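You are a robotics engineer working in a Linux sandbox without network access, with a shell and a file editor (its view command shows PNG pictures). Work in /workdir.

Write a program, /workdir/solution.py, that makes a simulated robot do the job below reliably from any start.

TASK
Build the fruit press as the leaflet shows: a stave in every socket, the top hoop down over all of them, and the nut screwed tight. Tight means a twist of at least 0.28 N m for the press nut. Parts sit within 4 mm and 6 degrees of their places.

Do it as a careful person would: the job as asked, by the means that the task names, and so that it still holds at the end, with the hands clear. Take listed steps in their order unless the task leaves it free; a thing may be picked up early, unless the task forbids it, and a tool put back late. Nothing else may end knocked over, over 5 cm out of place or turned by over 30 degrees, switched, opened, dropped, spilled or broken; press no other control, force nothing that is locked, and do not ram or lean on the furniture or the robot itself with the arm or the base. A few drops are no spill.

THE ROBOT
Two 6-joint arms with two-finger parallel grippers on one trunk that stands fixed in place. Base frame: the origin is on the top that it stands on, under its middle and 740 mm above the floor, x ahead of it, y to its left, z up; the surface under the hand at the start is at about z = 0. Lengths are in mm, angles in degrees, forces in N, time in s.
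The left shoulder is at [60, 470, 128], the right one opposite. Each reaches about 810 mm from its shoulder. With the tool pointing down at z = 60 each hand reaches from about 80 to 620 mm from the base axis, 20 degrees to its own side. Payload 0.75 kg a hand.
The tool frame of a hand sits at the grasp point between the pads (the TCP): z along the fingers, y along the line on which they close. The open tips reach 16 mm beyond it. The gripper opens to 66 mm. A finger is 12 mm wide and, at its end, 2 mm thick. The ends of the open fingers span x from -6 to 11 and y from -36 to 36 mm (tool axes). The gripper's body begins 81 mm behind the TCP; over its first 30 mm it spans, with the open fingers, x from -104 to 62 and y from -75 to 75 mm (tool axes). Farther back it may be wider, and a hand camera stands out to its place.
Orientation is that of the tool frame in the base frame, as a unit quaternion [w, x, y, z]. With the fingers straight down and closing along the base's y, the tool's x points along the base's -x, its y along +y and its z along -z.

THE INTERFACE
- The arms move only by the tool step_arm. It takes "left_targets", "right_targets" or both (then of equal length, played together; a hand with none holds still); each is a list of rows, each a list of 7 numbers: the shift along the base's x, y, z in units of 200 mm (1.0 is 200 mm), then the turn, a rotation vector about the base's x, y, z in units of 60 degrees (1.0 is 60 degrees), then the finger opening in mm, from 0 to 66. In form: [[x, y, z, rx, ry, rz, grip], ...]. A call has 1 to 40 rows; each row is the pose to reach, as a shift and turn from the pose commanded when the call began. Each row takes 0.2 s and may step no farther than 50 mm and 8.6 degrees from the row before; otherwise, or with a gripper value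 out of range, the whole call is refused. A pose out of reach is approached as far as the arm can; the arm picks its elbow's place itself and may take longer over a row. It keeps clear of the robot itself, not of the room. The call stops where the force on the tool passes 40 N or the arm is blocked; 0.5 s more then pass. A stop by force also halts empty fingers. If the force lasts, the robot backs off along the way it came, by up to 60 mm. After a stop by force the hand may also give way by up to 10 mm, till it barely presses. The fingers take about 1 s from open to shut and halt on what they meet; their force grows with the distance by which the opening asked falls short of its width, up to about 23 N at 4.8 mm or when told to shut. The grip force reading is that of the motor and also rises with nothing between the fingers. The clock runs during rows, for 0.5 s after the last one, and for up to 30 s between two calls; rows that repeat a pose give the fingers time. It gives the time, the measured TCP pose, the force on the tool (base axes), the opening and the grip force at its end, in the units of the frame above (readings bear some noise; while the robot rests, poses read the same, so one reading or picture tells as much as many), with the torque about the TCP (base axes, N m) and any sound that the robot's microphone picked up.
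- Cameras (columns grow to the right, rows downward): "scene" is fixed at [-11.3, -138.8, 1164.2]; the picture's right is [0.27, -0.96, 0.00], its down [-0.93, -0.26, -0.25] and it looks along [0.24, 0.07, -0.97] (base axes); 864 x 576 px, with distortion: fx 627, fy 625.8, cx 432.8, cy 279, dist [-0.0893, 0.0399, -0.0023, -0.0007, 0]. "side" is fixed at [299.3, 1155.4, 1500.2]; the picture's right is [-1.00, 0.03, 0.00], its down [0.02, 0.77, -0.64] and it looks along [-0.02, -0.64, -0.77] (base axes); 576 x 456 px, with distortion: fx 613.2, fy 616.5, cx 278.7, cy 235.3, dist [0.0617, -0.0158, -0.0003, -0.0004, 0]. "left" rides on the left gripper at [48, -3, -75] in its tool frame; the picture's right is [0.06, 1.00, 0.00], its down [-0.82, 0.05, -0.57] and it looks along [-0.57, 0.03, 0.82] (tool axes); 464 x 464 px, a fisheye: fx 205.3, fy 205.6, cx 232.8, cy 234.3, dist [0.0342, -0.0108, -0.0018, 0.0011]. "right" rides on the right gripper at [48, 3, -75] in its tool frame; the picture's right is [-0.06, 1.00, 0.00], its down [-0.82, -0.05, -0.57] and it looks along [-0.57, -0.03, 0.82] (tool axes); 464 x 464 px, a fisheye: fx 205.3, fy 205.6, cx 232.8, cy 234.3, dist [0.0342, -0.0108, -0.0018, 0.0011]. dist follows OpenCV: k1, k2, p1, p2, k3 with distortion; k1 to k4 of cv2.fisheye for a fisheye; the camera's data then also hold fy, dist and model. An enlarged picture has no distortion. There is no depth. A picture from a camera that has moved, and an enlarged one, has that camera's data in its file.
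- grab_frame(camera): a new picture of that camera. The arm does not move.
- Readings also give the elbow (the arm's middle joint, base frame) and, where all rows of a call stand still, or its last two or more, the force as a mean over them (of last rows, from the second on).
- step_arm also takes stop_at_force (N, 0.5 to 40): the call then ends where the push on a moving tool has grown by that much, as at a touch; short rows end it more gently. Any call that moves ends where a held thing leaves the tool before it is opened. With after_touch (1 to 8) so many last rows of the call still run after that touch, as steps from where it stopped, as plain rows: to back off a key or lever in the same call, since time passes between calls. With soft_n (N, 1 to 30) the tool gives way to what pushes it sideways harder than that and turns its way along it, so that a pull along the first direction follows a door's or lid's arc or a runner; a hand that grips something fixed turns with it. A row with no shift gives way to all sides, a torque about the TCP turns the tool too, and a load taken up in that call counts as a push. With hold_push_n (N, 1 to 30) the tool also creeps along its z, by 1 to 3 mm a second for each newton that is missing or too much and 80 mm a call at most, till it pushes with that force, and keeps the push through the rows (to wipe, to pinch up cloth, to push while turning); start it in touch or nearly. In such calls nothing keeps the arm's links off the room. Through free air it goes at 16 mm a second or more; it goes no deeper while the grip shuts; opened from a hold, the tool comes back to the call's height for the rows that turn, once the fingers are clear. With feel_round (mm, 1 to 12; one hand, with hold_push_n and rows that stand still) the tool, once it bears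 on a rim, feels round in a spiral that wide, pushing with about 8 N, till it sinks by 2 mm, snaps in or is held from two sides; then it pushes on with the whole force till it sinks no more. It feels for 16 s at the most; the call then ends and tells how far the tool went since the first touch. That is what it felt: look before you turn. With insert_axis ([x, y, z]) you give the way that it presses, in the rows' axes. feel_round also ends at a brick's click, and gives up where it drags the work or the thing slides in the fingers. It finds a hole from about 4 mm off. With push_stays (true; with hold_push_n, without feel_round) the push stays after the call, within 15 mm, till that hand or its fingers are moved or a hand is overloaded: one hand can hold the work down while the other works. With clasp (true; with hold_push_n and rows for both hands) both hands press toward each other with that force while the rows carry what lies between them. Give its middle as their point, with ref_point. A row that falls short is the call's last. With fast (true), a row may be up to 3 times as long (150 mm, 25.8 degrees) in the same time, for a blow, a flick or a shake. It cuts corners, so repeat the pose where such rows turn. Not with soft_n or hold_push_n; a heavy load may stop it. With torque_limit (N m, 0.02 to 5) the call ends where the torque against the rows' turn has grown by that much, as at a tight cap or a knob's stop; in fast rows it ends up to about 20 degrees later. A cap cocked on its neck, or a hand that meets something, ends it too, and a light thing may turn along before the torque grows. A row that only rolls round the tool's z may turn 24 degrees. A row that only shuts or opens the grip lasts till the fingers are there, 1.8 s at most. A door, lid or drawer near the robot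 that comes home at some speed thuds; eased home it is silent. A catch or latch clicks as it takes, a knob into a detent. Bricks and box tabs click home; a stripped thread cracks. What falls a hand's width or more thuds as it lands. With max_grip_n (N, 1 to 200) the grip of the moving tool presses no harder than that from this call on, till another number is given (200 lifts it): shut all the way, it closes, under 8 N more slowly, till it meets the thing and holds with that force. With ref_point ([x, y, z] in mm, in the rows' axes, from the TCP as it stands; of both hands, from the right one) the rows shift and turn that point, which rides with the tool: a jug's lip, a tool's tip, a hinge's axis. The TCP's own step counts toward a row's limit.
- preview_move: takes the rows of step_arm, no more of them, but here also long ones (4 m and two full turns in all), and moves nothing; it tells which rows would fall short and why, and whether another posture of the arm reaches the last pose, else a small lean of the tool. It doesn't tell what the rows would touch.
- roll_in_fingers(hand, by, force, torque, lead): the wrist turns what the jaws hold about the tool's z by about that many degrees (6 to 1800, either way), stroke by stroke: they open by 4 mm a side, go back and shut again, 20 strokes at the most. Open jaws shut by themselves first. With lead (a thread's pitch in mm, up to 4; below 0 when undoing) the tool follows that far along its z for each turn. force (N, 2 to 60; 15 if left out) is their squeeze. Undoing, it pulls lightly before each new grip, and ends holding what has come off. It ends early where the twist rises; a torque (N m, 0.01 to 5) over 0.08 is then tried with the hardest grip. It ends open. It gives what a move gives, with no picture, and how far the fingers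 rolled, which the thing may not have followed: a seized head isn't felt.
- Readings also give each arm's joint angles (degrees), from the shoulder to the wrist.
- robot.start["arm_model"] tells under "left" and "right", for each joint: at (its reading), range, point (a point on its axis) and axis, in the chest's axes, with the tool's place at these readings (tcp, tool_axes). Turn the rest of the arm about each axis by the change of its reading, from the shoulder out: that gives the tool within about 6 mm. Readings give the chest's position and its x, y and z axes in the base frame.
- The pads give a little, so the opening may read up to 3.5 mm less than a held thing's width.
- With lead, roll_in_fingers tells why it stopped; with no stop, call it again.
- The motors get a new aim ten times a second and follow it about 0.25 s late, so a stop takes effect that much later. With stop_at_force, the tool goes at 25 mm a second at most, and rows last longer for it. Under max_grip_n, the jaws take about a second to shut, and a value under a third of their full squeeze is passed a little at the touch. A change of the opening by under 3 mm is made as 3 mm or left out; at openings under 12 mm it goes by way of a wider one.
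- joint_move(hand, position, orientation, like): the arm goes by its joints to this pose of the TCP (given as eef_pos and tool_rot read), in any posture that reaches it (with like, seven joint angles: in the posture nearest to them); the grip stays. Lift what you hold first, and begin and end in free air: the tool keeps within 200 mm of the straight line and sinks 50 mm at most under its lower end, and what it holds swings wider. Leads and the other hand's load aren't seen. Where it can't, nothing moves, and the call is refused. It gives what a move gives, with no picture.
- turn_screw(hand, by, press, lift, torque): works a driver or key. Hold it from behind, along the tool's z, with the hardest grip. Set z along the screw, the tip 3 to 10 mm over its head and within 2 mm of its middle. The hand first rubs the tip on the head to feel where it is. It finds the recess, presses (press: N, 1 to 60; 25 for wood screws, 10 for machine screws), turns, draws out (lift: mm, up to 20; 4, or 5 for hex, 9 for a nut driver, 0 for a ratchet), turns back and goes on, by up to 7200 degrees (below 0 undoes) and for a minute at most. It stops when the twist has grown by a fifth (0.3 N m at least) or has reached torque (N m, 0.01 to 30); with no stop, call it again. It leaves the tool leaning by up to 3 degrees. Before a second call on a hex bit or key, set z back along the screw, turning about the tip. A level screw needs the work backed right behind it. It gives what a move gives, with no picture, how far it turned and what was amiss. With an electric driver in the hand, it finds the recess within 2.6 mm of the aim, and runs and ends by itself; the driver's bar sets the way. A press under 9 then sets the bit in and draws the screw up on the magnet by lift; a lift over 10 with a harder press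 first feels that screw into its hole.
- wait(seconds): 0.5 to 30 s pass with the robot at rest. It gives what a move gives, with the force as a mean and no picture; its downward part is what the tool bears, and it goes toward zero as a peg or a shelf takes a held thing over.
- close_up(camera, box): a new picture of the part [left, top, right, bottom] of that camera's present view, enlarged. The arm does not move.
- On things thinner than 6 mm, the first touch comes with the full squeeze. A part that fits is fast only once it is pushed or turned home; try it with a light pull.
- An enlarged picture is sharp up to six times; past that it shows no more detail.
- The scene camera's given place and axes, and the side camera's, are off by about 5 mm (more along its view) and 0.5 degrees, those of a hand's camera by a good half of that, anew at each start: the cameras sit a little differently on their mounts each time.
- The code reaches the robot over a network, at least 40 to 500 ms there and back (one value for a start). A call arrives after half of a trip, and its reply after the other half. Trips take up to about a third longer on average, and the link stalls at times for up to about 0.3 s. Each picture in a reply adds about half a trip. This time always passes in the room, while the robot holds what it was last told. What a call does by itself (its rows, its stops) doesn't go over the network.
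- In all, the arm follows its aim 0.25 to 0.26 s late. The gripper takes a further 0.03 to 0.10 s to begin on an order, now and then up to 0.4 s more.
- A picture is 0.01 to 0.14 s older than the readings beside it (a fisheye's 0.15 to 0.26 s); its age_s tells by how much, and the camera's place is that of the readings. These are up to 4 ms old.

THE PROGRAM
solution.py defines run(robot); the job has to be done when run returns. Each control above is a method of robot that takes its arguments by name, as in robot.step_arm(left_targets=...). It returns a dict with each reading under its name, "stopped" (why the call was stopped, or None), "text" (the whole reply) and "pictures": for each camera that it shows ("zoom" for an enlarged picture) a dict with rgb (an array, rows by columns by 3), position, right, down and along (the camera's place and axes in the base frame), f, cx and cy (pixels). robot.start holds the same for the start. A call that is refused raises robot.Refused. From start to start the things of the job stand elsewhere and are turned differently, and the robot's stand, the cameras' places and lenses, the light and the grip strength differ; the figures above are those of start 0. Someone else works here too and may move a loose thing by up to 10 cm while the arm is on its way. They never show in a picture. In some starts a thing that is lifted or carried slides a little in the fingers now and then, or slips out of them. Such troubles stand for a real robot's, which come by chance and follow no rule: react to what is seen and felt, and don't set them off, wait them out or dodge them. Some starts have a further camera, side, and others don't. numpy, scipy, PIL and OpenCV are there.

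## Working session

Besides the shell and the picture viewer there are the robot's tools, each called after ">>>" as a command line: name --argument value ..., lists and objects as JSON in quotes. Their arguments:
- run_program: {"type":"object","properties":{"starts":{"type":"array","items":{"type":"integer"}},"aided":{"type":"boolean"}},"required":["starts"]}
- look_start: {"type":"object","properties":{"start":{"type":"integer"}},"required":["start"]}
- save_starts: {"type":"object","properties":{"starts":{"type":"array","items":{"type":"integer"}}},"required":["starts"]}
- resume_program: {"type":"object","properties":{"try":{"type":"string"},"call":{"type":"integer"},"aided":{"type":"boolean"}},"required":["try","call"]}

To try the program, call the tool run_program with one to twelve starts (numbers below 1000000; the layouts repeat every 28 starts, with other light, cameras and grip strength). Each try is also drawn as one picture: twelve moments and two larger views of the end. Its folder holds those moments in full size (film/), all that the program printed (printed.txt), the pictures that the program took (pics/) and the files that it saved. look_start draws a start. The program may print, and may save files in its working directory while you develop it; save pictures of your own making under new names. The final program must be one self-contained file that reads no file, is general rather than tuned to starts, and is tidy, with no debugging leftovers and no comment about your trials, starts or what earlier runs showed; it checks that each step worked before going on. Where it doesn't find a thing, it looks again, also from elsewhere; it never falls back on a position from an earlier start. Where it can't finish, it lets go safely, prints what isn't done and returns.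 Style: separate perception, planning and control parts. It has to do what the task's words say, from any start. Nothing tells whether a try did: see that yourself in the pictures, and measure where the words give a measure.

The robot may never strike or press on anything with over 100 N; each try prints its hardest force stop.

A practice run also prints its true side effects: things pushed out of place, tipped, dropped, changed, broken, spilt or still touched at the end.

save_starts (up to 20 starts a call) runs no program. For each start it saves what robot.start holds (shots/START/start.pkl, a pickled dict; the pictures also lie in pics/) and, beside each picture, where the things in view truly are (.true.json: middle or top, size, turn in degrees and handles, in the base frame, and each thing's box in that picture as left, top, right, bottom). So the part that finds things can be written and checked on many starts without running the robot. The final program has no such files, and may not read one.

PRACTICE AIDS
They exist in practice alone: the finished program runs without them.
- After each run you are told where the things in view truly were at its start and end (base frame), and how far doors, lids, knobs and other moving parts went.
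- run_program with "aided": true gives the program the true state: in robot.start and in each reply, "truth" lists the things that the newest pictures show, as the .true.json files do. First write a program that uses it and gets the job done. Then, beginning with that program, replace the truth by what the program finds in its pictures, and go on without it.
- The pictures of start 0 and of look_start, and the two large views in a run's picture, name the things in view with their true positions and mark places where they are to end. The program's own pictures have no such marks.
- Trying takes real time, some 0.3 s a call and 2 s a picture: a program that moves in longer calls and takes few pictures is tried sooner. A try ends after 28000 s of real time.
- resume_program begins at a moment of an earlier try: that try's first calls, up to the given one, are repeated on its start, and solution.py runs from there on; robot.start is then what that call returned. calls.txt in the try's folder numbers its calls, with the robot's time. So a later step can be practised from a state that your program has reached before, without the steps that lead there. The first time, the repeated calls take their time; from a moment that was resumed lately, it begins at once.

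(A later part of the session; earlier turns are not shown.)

```bash
cd /workdir; ls; wc -l src/*.py dev/*.py
```

```text
dev
pics
runs
shots
solution.py
src
start0
v
    16 src/00_head.py
   223 src/10_geometry.py
   107 src/20_parts.py
   130 src/30_kinematics.py
   152 src/40_camera.py
   165 src/42_search.py
    70 src/50_planning.py
   120 src/60_control.py
     7 dev/bases.py
     7 dev/build.py
    16 dev/colstat.py
    14 dev/err.py
    21 dev/err2.py
    30 dev/fit1.py
    37 dev/fit2.py
    15 dev/fit3.py
    37 dev/fitgeo.py
    79 dev/geo.py
    33 dev/geo2.py
    26 dev/grip_rect.py
    11 dev/helpers.py
   997 dev/lib.py
    16 dev/plot.py
    20 dev/reach.py
    24 dev/servo_fit.py
    13 dev/sheet.py
    45 dev/t1.py
    34 dev/t2.py
    16 dev/tfind.py
    29 dev/vis0.py
    42 dev/x0.py
    78 dev/x1.py
  2630 total
```

```bash
cd /workdir; cat src/00_head.py src/10_geometry.py src/20_parts.py
```

```text
"""Builds the fruit press of the leaflet with two arms.

Order of work: strainer disc, lower hoop, ten staves, top hoop, press plate,
two crossed press blocks, washer, press nut.

Lengths are in mm and angles in degrees.  A pose is a 4x4 matrix.  A part's own
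frame sits at the middle of its underside, with z up.
"""
import functools
import itertools

import cv2
import numpy as np
from scipy.optimize import least_squares
from scipy.spatial import ConvexHull
from scipy.spatial.transform import Rotation
# =============================================================================
# Geometry
# =============================================================================

UP = np.array([0.0, 0.0, 1.0])


def turn(vector):
    """Rotation matrix of a rotation vector."""
    return cv2.Rodrigues(np.radians(np.asarray(vector, float)))[0]


def turn_of(matrix):
    """Rotation vector of a rotation matrix."""
    return Rotation.from_matrix(matrix[:3, :3]).as_rotvec(degrees=True)


def about_y(angle):
    c, s = np.cos(np.radians(angle)), np.sin(np.radians(angle))
    return np.array([[c, 0, s], [0, 1, 0], [-s, 0, c]])


def about_z(angle):
    c, s = np.cos(np.radians(angle)), np.sin(np.radians(angle))
    return np.array([[c, -s, 0], [s, c, 0], [0, 0, 1]])


def pose(position=(0, 0, 0), rotation=None):
    T = np.eye(4)
    T[:3, 3] = position
    if rotation is not None:
        T[:3, :3] = rotation
    return T


def upright(x, y, z=0.0, yaw=0.0):
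    return pose((x, y, z), about_z(yaw))


def inverse(T):
    return pose(-T[:3, :3].T @ T[:3, 3], T[:3, :3].T)


def carry(T, points):
    """Points given in the frame T, in the frame that T is given in."""
    return np.asarray(points, float) @ T[:3, :3].T + T[:3, 3]


def shifted(T, shift):
    return pose(T[:3, 3] + shift, T[:3, :3])


def nudged(T, step, pivot):
    """T turned by step[:3] about the pivot and shifted by step[3:]."""
    R = turn(step[:3])
    return pose(R @ (T[:3, 3] - pivot) + pivot + step[3:], R @ T[:3, :3])


def step_between(A, B, pivot):
    """The step for which nudged(A, step, pivot) is B."""
    D = B @ inverse(A)
    return np.r_[turn_of(D), carry(D, pivot) - pivot]


def blend(A, B, share):
    return nudged(A, step_between(A, B, A[:3, 3]) * share, A[:3, 3])


def heading(vector):
    return float(np.degrees(np.arctan2(vector[1], vector[0])))


def yaw_of(T):
    return heading(T[:3, 0])


def lean_of(T):
    return float(np.degrees(np.arccos(np.clip(T[2, 2], -1, 1))))


def wrap(angle, period=360.0):
    return (angle + period / 2) % period - period / 2


def norm(vectors):
    return np.linalg.norm(vectors, axis=-1)


def unit(vectors):
    vectors = np.asarray(vectors, float)
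    return vectors / (norm(vectors)[..., None] + 1e-12)


class Tube:
    """A hollow or full cylinder round the z axis."""

    def __init__(self, inner, outer, bottom, top):
        self.inner, self.outer, self.bottom, self.top = inner, outer, bottom, top
        self.corners = np.array([(x * outer, y * outer, z) for x, y in ((1, 0), (0, 1), (-1, 0), (0, -1)) for z in (bottom, top)])

    def gap(self, points):
        r, z = norm(points[:, :2]), points[:, 2]
        across = np.maximum(r - self.outer, self.inner - r) if self.inner else r - self.outer
        along = np.maximum(z - self.top, self.bottom - z)
        return np.where((across > 0) & (along > 0), np.hypot(across, along), np.maximum(across, along))

    def hides(self, starts, rays, grow):
        """Which of the segments from starts to starts + rays pass through it."""
        dz = np.where(np.abs(rays[:, 2]) < 1e-9, 1e-9, rays[:, 2])
        a, b = (self.bottom - grow - starts[:, 2]) / dz, (self.top + grow - starts[:, 2]) / dz
        first, last = np.maximum(np.minimum(a, b), 0), np.minimum(np.maximum(a, b), 1)
        square = (rays[:, :2] ** 2).sum(1) + 1e-9
        middle = -(starts[:, :2] * rays[:, :2]).sum(1) / square
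        miss = ((starts[:, :2] + rays[:, :2] * middle[:, None]) ** 2).sum(1)

        def length_within(radius):
            half = np.sqrt(np.maximum(max(radius, 0) ** 2 - miss, 0) / square)
            return np.maximum(np.minimum(last, middle + half) - np.maximum(first, middle - half), 0)

        return length_within(self.outer + grow) - length_within(self.inner - grow) > 1e-6


class Hull:
    """The convex hull of some corners."""

    def __init__(self, corners):
        self.corners = np.asarray(corners, float)
        self.planes = np.unique(ConvexHull(self.corners).equations.round(6), axis=0)

    def gap(self, points):
        return (points @ self.planes[:, :3].T + self.planes[:, 3]).max(1)

    def hides(self, starts, rays, grow):
        height = starts @ self.planes[:, :3].T + self.planes[:, 3] - grow
        rate = rays @ self.planes[:, :3].T
        rate = np.where(np.abs(rate) < 1e-9, 1e-9, rate)
        crossing = -height / rate
        return np.where(rate < 0, crossing, 0).max(1).clip(0) < np.where(rate > 0, crossing, 1).min(1).clip(None, 1)

    def ridges(self):
        """Pairs of corners that share two faces."""
        on = np.abs(self.corners @ self.planes[:, :3].T + self.planes[:, 3]) < 1e-3
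        return [(self.corners[i], self.corners[j]) for i, j in itertools.combinations(range(len(on)), 2)
                if (on[i] & on[j]).sum() >= 2]


def box(x, y, z):
    """The box that spans the three ranges."""
    return Hull(list(itertools.product(x, y, z)))


class Shape:
    """Solids, for clearance and hiding, and the edges that show in a picture.

    An edge is kept as samples: a point, its tangent and, at the rim of a lit
    top face, the direction in which the picture gets darker (else zero).
    """

    def __init__(self, *solids):
        self.solids = list(solids)
        self.edges = np.zeros((0, 3, 3))
        self.barrels = []

    def ring(self, radius, z, spacing=2.5, darker=0, x=0.0):
        count = max(20, int(2 * np.pi * radius / spacing))
        angles = (np.arange(count) + 0.5) * 2 * np.pi / count
        out = np.stack([np.cos(angles), np.sin(angles), 0 * angles], 1)
        self.edges = np.r_[self.edges, np.stack([out * radius + (x, 0, z), np.cross(UP, out), out * darker], 1)]
        return self

    def line(self, a, b, spacing=2.5, darker=(0, 0, 0)):
        a, b = np.asarray(a, float), np.asarray(b, float)
        count = max(1, int(norm(b - a) / spacing))
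        points = a + np.outer((np.arange(count) + 1) / (count + 1), b - a)
        self.edges = np.r_[self.edges, np.stack(np.broadcast_arrays(points, unit(b - a), darker), 1)]
        return self

    def barrel(self, radius, a, b):
        """A cylinder wall round the line from a to b, of which the two outlines show."""
        self.barrels.append((radius, np.asarray(a, float), np.asarray(b, float)))
        return self

    def tube(self, inner, outer, bottom, top, spacing=2.5):
        self.solids.append(Tube(inner, outer, bottom, top))
        for z in (bottom, top):
            self.ring(outer, z, spacing)
            if inner:
                self.ring(inner, z, spacing)
        return self.barrel(outer, UP * bottom, UP * top) if top - bottom > 7 else self

    def hull(self, solid, spacing=2.5):
        self.solids.append(solid)
        for a, b in solid.ridges():
            self.line(a, b, spacing)
        return self

    def edges_from(self, eye):
        """The edge samples with the barrels' outlines as seen from the eye."""
        outlines = Shape()
        for radius, a, b in self.barrels:
            axis = unit(b - a)
            toward = eye - a - axis * ((eye - a) @ axis)
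            share = radius / (norm(toward) + 1e-9)
            for side in (-1, 1) if share < 1 else ():
                out = unit(toward) * share + np.cross(axis, unit(toward)) * side * np.sqrt(1 - share ** 2)
                outlines.line(a + out * radius, b + out * radius, 2.0)
        return np.r_[self.edges, outlines.edges]

    def hides(self, points, eye, grow):
        hidden = np.zeros(len(points), bool)
        for solid in self.solids:
            hidden |= solid.hides(points, eye - points, grow)
        return hidden

    def gap(self, points):
        return np.min([solid.gap(points) for solid in self.solids], axis=0)

    def bounds(self):
        """Middle and radius of a ball round the solids."""
        corners = np.concatenate([solid.corners for solid in self.solids])
        middle = (corners.min(0) + corners.max(0)) / 2
        return middle, norm(corners - middle).max()
# =============================================================================
# The things, with their measures
# =============================================================================

FLOOR, SOCKET_TOP, COLLAR_TOP, RIM_TOP, SPINDLE_TOP = 31.0, 51.0, 58.0, 45.8, 186.0
STAVE_LENGTH, STAVE_CIRCLE = 110.0, 58.0
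RACK_FLOOR, RACK_TOP, RACK_PITCH = 6.0, 30.0, 45.0


def circle(radius, z, count=12, x=0.0):
    angles = np.arange(count) * 2 * np.pi / count
    return np.stack([x + radius * np.cos(angles), radius * np.sin(angles), 0 * angles + z], 1)


def press_shape():
    """The pan with its collar, its ten sockets and the spindle."""
    shape = Shape(Tube(0, 101.2, 26, FLOOR), Tube(98.1, 101.2, 26, RIM_TOP), Tube(72.4, 75, FLOOR, COLLAR_TOP),
                  Tube(0, 6, FLOOR, SPINDLE_TOP))
    shape.ring(101.2, RIM_TOP, 4).ring(98.1, RIM_TOP, 4, darker=-1)
    shape.ring(75, COLLAR_TOP, 4, darker=1).ring(72.4, COLLAR_TOP, 4, darker=-1)
    for k in range(10):
        R = about_z(36 * k)
        for radius, side in ((49.7, -1), (52.1, 1)):
            shape.line(R @ (radius, -15, SOCKET_TOP + 1), R @ (radius, 15, SOCKET_TOP + 1), 4, side * R[:, 0])
        for side in (-1, 1):
            shape.line(R @ (52.6, 14.5 * side, SOCKET_TOP), R @ (64.4, 14.5 * side, SOCKET_TOP), 2.5, -side * R[:, 1])
    return shape.barrel(6, UP * (SPINDLE_TOP - 38), UP * (SPINDLE_TOP - 2))


def stave_solid(x=0.0, z=0.0):
    levels = ((0, 2), (4, 0), (STAVE_LENGTH - 4, 0), (STAVE_LENGTH, 2))
    return Hull([(x + i * (5 - cut), j * (14 - cut), z + level) for i in (-1, 1) for j in (-1, 1) for level, cut in levels])


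def rack_shape(filled):
    shape = Shape().hull(box((-112, 112), (-24, 24), (0, RACK_TOP)), 4)
    for k in range(-2, 3) if filled else ():
        shape.hull(stave_solid(RACK_PITCH * k, RACK_FLOOR), 4)
    return shape


def nut_shape():
    shape = Shape().tube(6.45, 16, 0, 22, 1.5)
    for side in (-1, 1):
        x = 43.0 * side
        shape.solids += [Hull([(a * side, *p[:2] + (0, 16)) for a in (15, 38) for p in circle(4.7, 0)]),
                         Hull(np.r_[circle(5, 8, x=x), circle(8.5, 13, x=x), circle(8.5, 19, x=x), circle(5, 24, x=x)])]
        shape.barrel(4.8, (17 * side, 0, 16), (34 * side, 0, 16))
        shape.ring(8.5, 13, 2, x=x).ring(8.5, 19, 2, x=x).ring(5, 24, 2, x=x)
    return shape


def leaflet_shape():
    corners = [(0, -210, 0), (0, 210, 0), (140, 210, 262), (140, -210, 262)]
    shape = Shape(Hull(corners + [(188, -210, 0), (188, 210, 0)]))
    for a, b in zip(corners, corners[1:] + corners[:1]):
        shape.line(a, b, 10)
    return shape


def finger_shape(width):
    """Both fingers in the tool's frame, with the edges of their ends."""
    shape = Shape()
    for side in (-1, 1):
        def at(x, out, z):
            return x, side * (width / 2 + out), z

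        levels = ((16, -1.6, 8.5, 0, 1.7), (-36, -20, 22, 4, 25.5), (-52, -27, 31, 7, 29), (-76, -19, 25, 7, 29))
        shape.solids.append(Hull([at(x, out, z) for z, *xs, inner, outer in levels for x in xs for out in (inner, outer)]))
        shape.line(at(-1.6, 0, 16), at(8.5, 0, 16), 0.5)
        shape.line(at(-1.6, 0, 16), at(-15.3, 3.9, -24), 1.5).line(at(8.5, 1.7, 16), at(16.8, 19.4, -24), 1.5)
    return shape


class Kind:
    """A kind of thing: its shape, the turn after which it looks the same (0 if round) and its colour.

    The colour is given as ranges of warmth, greenness and lightness against the
    table's, and shows at the face points.
    """

    def __init__(self, name, shape, period, faces, colour):
        self.name, self.shape, self.period, self.faces, self.colour = name, shape, period, np.asarray(faces, float), colour


RED = (0.9, 2.0), (-0.75, -0.25), (-2.0, -0.3)
OAK = (0.6, 1.1), (0.0, 0.13), (-0.8, 0.2)
WALNUT = (0.5, 1.05), (-0.14, 0.0), (-1.6, -0.45)
BLACK = (-0.15, 0.35), (-0.08, 0.08), (-3.0, -0.55)
STEEL = (0.12, 0.45), (-0.08, 0.08), (-1.2, 0.4)
BRASS = (0.4, 1.8), (0.12, 0.45), (-1.1, 0.4)
PAPER = (0.15, 0.5), (-0.08, 0.08), (-0.45, 0.6)

PRESS = Kind("press", press_shape(), 36, np.r_[circle(87, FLOOR), circle(68, SOCKET_TOP)], RED)
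RACK = Kind("rack", rack_shape(True), 180, [(RACK_PITCH * k, y, 116) for k in range(-2, 3) for y in (-6, 6)], OAK)
EMPTY_RACK = Kind("rack", rack_shape(False), 180, [(x, y, RACK_TOP) for x in (-70, 25, 70) for y in (-19, 19)], WALNUT)
STRAINER = Kind("strainer disc", Shape().tube(6.75, 46, 0, 3, 2).tube(6.75, 14, 3, 15, 1.5), 0, circle(35, 3), STEEL)
LOWER_HOOP = Kind("lower hoop", Shape().tube(65.35, 68.5, 0, 20), 0, circle(67, 20, 24), BLACK)
STAVE = Kind("stave", Shape().hull(stave_solid(), 2), 180, [(0, y, STAVE_LENGTH) for y in (-8, 0, 8)], OAK)
TOP_HOOP = Kind("top hoop", Shape(Tube(48.5, 68.3, 0, 19), Tube(46.8, 70, 0, 2)).ring(48.7, 19).ring(68.1, 19).ring(70, 0),
                0, circle(58, 19), RED)
PLATE = Kind("press plate", Shape().tube(7.1, 45, 0, 12, 2).tube(7.1, 21, 12, 25, 1.5), 0, circle(35, 12), OAK)
BLOCK = Kind("press block", Shape().hull(box((-34, 34), (-20, 20), (0, 39)), 2).ring(7.1, 39, 1.5), 180,
             [(x, y, 39) for x in (-27, -15, 15, 27) for y in (-13, 13)], WALNUT)
WASHER = Kind("washer", Shape().tube(6.75, 19, 0, 9, 1.5), 0, circle(13, 9), BRASS)
NUT = Kind("press nut", nut_shape(), 180, np.r_[circle(11, 22, 4), [(x, 0, 22) for x in (-43, -26, 26, 43)]], BLACK)
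LEAFLET = Kind("leaflet", leaflet_shape(), 360, [(0.47 * a, y, 0.88 * a) for a in (8, 289) for y in (-200, -100, 0, 100, 200)], PAPER)
```

```bash
cd /workdir; cat src/30_kinematics.py src/40_camera.py
```

```text
# =============================================================================
# Kinematics
# =============================================================================

UPPER_ARM = np.array([60.0, 0.0, 300.0])
FOREARM = 300.0
WRIST_TO_TCP = 199.7
JOINT_LOW = np.array([-175.0, -104.0, 2.0, -175.0, -105.0, -175.0])
JOINT_HIGH = np.array([175.0, 70.0, 178.0, 175.0, 126.0, 175.0])
FINGERS_DOWN = np.diag([-1.0, 1.0, -1.0])


def loads(q):
    """How hard the arm's weight pulls on each joint, as a share of the most."""
    upper, fore = np.sin(np.radians([q[1] + 11.3, q[1] + q[2]]))
    hand = (about_y(q[1] + q[2]) @ about_z(q[3]) @ about_y(q[4]))[:, 2]
    return np.array([0, 0.55 * upper + 0.4 * fore + 0.12 * hand[0], fore + 0.3 * hand[0], -fore * hand[1], hand[0], 0])


class Linkage:
    """The nominal arm.  Joints: waist, shoulder, elbow, forearm roll, wrist pitch, tool roll."""

    def __init__(self, shoulder):
        self.shoulder = np.asarray(shoulder, float)

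    def frames(self, q):
        """Elbow, wrist and tool pose."""
        R = about_z(q[0]) @ about_y(q[1])
        elbow = self.shoulder + R @ UPPER_ARM
        R = R @ about_y(q[2])
        wrist = elbow + R[:, 2] * FOREARM
        R = R @ about_z(q[3]) @ about_y(q[4]) @ about_z(q[5])
        return elbow, wrist, pose(wrist + R[:, 2] * WRIST_TO_TCP, R)

    def tool(self, q):
        return self.frames(q)[2]

    def joints(self, T):
        """The elbow-up, wrist-down posture for a tool pose; None beyond its reach."""
        wrist = T[:3, 3] - T[:3, 2] * WRIST_TO_TCP - self.shoulder
        upper, kink = norm(UPPER_ARM), np.arctan2(UPPER_ARM[0], UPPER_ARM[2])
        cosine = (wrist @ wrist - upper ** 2 - FOREARM ** 2) / (2 * upper * FOREARM)
        if abs(cosine) > 1:
            return None
        bend = np.arccos(cosine)
        lean = (np.arctan2(norm(wrist[:2]), wrist[2])
                - np.arctan2(FOREARM * np.sin(bend), upper + FOREARM * np.cos(bend)))
        arm = [heading(wrist), np.degrees(lean - kink), np.degrees(bend + kink)]
        M = (about_z(arm[0]) @ about_y(arm[1] + arm[2])).T @ T[:3, :3]
        return np.array(arm + [heading(M[:, 2]), np.degrees(np.arccos(np.clip(M[2, 2], -1, 1))),
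                               heading([-M[2, 0], M[2, 1]])])

    def room(self, q):
        """How many degrees a posture stays from the joints' ends, a straight elbow or wrist, and the forearm."""
        if q is None:
            return -1.0
        forearm = (about_y(q[4]) @ about_z(q[5]))[2] * -1
        block_to_forearm = np.degrees(np.arccos(forearm @ unit((-1, 0, 1))))
        return min((q - JOINT_LOW).min(), (JOINT_HIGH - q).min(), q[2] - 28, q[4] - 12, 110 - abs(q[3]), block_to_forearm - 25)

    def jacobian(self, q, point=None):
        """Step of the tool (turn, then shift of the point) for a degree of each joint."""
        T = self.tool(q)
        point = T[:3, 3] if point is None else point
        return np.stack([step_between(T, self.tool(q + d * 0.01), point) * 100 for d in np.eye(6)], 1)

    def rows_between(self, start, goal):
        """Evenly spaced postures up to the goal, near enough to each other to be rows."""
        for count in itertools.count(1):
            postures = np.linspace(start, goal, count + 1)
            tools = [self.tool(q) for q in postures]
            steps = np.array([step_between(A, B, A[:3, 3]) for A, B in zip(tools, tools[1:])])
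            rolls_only = np.abs(goal - start)[:5].max() < 1e-6
            if norm(steps[:, :3]).max() < (23 if rolls_only else 8.4) and norm(steps[:, 3:]).max() < 48:
                return postures[1:]


class Calibration:
    """Where the tool and its camera truly are for given joint readings.

    The unknowns are the joints' offsets, their sag under the arm's weight, the
    camera's seat on the gripper and the shoulder's place in the room.  They are
    fitted to what the camera has seen of the press.  What is left over at the
    latest sighting is kept as a local correction.
    """

    SPREAD = np.r_[[2.0] * 6, [0.7] * 4, [0.4] * 3, [0.4] * 3, [0.5] * 3, [10.0, 10.0, 3.0]]
    USUAL = np.r_[[0.0] * 6, 0.0, 1.0, 0.0, 0.0, [0.0] * 12]
    SCATTER = np.diag([0.12] * 3 + [0.4] * 3) ** 2

    def __init__(self, linkage, mount):
        self.linkage, self.seat = linkage, mount
        self.values = self.USUAL.copy()
        self.sightings = []
        self.local = np.eye(4)

    def mount(self, values=None):
        values = self.values if values is None else values
        return nudged(self.seat, values[10:16], np.array([0, 0, 16]))

    def modelled(self, q, values=None):
        values = self.values if values is None else values
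        bent = q + values[:6] + np.r_[0, values[6:10], 0] * loads(q)
        return nudged(self.linkage.tool(bent), values[16:], self.linkage.shoulder)

    def tool(self, q):
        return self.local @ self.modelled(q)

    def joints(self, T):
        """The readings at which the tool is truly at T; None beyond its reach."""
        q = self.linkage.joints(shifted(T, 0.04 * (self.linkage.shoulder - T[:3, 3])))
        for _ in range(3):
            if q is not None:
                q = self.linkage.joints(self.linkage.tool(q) @ inverse(self.tool(q)) @ T)
        return q

    def add_sighting(self, q, camera, information, pivot):
        """The camera's pose was measured, with this information on a step about the pivot."""
        covariance = np.linalg.inv(information + 1e-4 * np.eye(6)) + self.SCATTER
        self.sightings.append((q, camera, np.linalg.cholesky(np.linalg.inv(covariance)).T, pivot))
        self.sightings = self.sightings[:6] + self.sightings[6:][-14:]

        def misfit(values):
            mount = self.mount(values)
            errors = [root @ step_between(seen, self.modelled(q, values) @ mount, pivot)
                      for q, seen, root, pivot in self.sightings]
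            return np.concatenate([(values - self.USUAL) / self.SPREAD] + [e / (1 + e @ e / 30) ** 0.25 for e in errors])

        self.values = least_squares(misfit, self.values, x_scale=self.SPREAD, max_nfev=8).x
        self.local = camera @ inverse(self.modelled(q) @ self.mount())
# =============================================================================
# Perception: pictures and the fit of a shape to their edges
# =============================================================================

class View:
    """A picture with its lens and the pose of its camera (x right, y down, z ahead)."""

    def __init__(self, picture):
        u, _, vt = np.linalg.svd(np.stack([picture["right"], picture["down"], picture["along"]], 1))
        self.camera = pose(picture["position"], u @ vt)
        self.image = np.asarray(picture["rgb"], np.float32)
        self.size = np.array(self.image.shape[1::-1])
        self.focal = np.array([picture["f"], picture.get("fy", picture["f"])])
        self.centre = np.array([picture["cx"], picture["cy"]])
        self.lens, self.distortion = picture.get("model"), picture.get("dist")
        self.screens, self.fields = [], {}

    @property
    def eye(self):
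        return self.camera[:3, 3]

    def table(self):
        return table_colour(self)

    def pixels(self, points):
        local = (np.asarray(points, float) - self.eye) @ self.camera[:3, :3]
        if self.lens == "fisheye":
            off = norm(local[..., :2]) + 1e-9
            angle = np.arctan2(off, local[..., 2]).clip(0, 1.7)
            bent = angle * np.polyval(np.r_[self.distortion[::-1], 1.0], angle ** 2)
            flat = local[..., :2] * (bent / off)[..., None]
        else:
            flat = local[..., :2] / np.maximum(local[..., 2:], 1e-3)
            if self.lens == "radial":
                k1, k2, p1, p2, k3 = self.distortion
                x, y = flat[..., 0], flat[..., 1]
                r2 = np.minimum(x * x + y * y, 2.0)
                gain = 1 + r2 * (k1 + r2 * (k2 + r2 * k3))
                flat = np.stack([x * gain + 2 * p1 * x * y + p2 * (r2 + 2 * x * x),
                                 y * gain + 2 * p2 * x * y + p1 * (r2 + 2 * y * y)], -1)
        return flat * self.focal + self.centre

    def rays(self, pixels):
        """Directions of pixels in the camera's frame, for a lens without distortion."""
        flat = (np.asarray(pixels, float) - self.centre) / self.focal
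        return unit(np.concatenate([flat, np.ones_like(flat[..., :1])], -1))

    def shows(self, pixels, margin=3):
        inside = (pixels > margin).all(-1) & (pixels < self.size - 1 - margin).all(-1)
        if self.lens == "fisheye":
            inside &= norm(pixels - self.centre) < self.size[0] / 2 - 4 - margin
        return inside

    def sample(self, pixels, image=None):
        flat = np.asarray(pixels, np.float32).clip(-1e4, 1e4)
        count = flat.size // 2
        grid = np.resize(flat, (count // 512 + 1, 512, 2))
        values = cv2.remap(self.image if image is None else image, grid, None, cv2.INTER_LINEAR, borderMode=cv2.BORDER_REPLICATE)
        return values.reshape(-1, *values.shape[2:])[:count].reshape(flat.shape[:-1] + values.shape[2:])

    def hidden(self, points, others=(), grow=1.5):
        """Which points lie behind the gripper or behind other (shape, pose) pairs."""
        hidden = np.zeros(len(points), bool)
        for shape, T in [*self.screens, *others]:
            back = inverse(T)
            hidden |= shape.hides(carry(back, points), carry(back, self.eye), grow)
        return hidden

    def scale_at(self, point):
        """Pixels to the mm."""
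        across = unit(np.cross(point - self.eye, self.camera[:3, 1]))
        return float(norm(self.pixels(point + across) - self.pixels(point)))


def visible_edges(view, shape, T, others=()):
    """The shape's edge samples that show in the view, with their pixels and normals there."""
    eye = carry(inverse(T), view.eye)
    edges = shape.edges_from(eye)
    edges = edges[~shape.hides(edges[:, 0], eye, -0.25)]
    points = carry(T, edges[:, 0])
    pixels = view.pixels(points)
    along = view.pixels(carry(T, edges[:, 0] + 0.1 * edges[:, 1])) - pixels
    normals = unit(along[:, ::-1] * [1, -1])
    darker = view.pixels(carry(T, edges[:, 0] + 0.1 * edges[:, 2])) - pixels
    normals[(darker * normals).sum(1) < 0] *= -1
    keep = view.shows(pixels) & ~view.hidden(points, others)
    return edges[keep], pixels[keep], normals[keep]


def contrast(change, brightness):
    """How strongly a change of colour shows; hue counts more than shade."""
    shade = change.mean(-1, keepdims=True)
    return np.sqrt(shade[..., 0] ** 2 + 1.5 * ((change - shade) ** 2).sum(-1)) / (brightness + 25)


def edge_peaks(view, pixels, normals, signed, reach):
    """Places and strengths of the edges that are met along the normals."""
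    offsets = np.arange(-reach - 1, reach + 1.01, 0.5)
    line = pixels[:, None] + normals[:, None] * offsets[None, :, None]
    aside = (normals[:, ::-1] * [1, -1])[:, None]
    profile = sum(view.sample(line + k * aside) for k in (-1, 0, 1)) / 3
    change = 2 * np.gradient(profile, axis=1)
    brightness = profile.mean((1, 2))[:, None]
    strength = np.where(signed[:, None], -change[..., 0] / (brightness + 25), contrast(change, brightness))
    before, here, after = strength[:, :-2], strength[:, 1:-1], strength[:, 2:]
    peak = (here >= before) & (here > after) & (here > 0.02)
    places = offsets[1:-1] + 0.25 * (before - after) / np.minimum(before - 2 * here + after, -1e-9)
    return np.where(peak, places, 0), np.where(peak, np.minimum(here, 0.4), 0)


class Fit:
    """A shape's pose, the share of its edges that agree, and the information on a step about the pivot."""

    def __init__(self, T, support=0.0, count=0, information=np.zeros((6, 6))):
        self.pose, self.support, self.count, self.information = T, support, count, information


def fit_shape(view, shape, start, spread, reach, others=(), pivot=None, expected=None):
    """Moves the shape until its edges lie on those of the picture.

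    spread gives the likely step (three turns, three shifts) from the expected
    pose, reach how many pixels off the start may be.
    """
    expected = start if expected is None else expected
    pivot = expected[:3, 3] if pivot is None else pivot
    prior = np.diag(1 / np.square(spread))
    step = step_between(expected, start, pivot)
    reaches = [reach]
    while reaches[-1] > 2.5:
        reaches.append(max(2.0, 0.5 * reaches[-1]))
    for reach in reaches + [2.0]:
        edges, pixels, normals = visible_edges(view, shape, nudged(expected, step, pivot), others)
        if len(edges) < 12:
            return Fit(start)
        places, strengths = edge_peaks(view, pixels, normals, edges[:, 2].any(1), np.ceil(reach))

        def offsets(trial):
            return ((view.pixels(carry(nudged(expected, trial, pivot), edges[:, 0])) - pixels) * normals).sum(1)

        slopes = np.stack([offsets(step + d * 0.01) * 100 for d in np.eye(6)], 1)
        change, rows = np.zeros(6), np.arange(len(edges))
        for width in reach * np.array([0.8, 0.6, 0.45, 0.35]):
            misses = places - (slopes @ change)[:, None]
            best = (np.sqrt(strengths) * np.exp(-0.5 * (misses / (1.4 * width)) ** 2)).argmax(1)
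            miss, strength = misses[rows, best], strengths[rows, best]
            weights = np.minimum(strength / 0.08, 1) / (1 + (miss / width) ** 2) ** 2 / max(1.0, width / 2) ** 2
            information = slopes.T @ (slopes * weights[:, None])
            change += np.linalg.solve(information + prior, slopes.T @ (weights * miss) - prior @ (step + change))
        step = step + change
    agree = (np.abs(miss) < 1.0) & (strength > 0.025)
    return Fit(nudged(expected, step, pivot), agree.mean(), int(agree.sum()), information)
```

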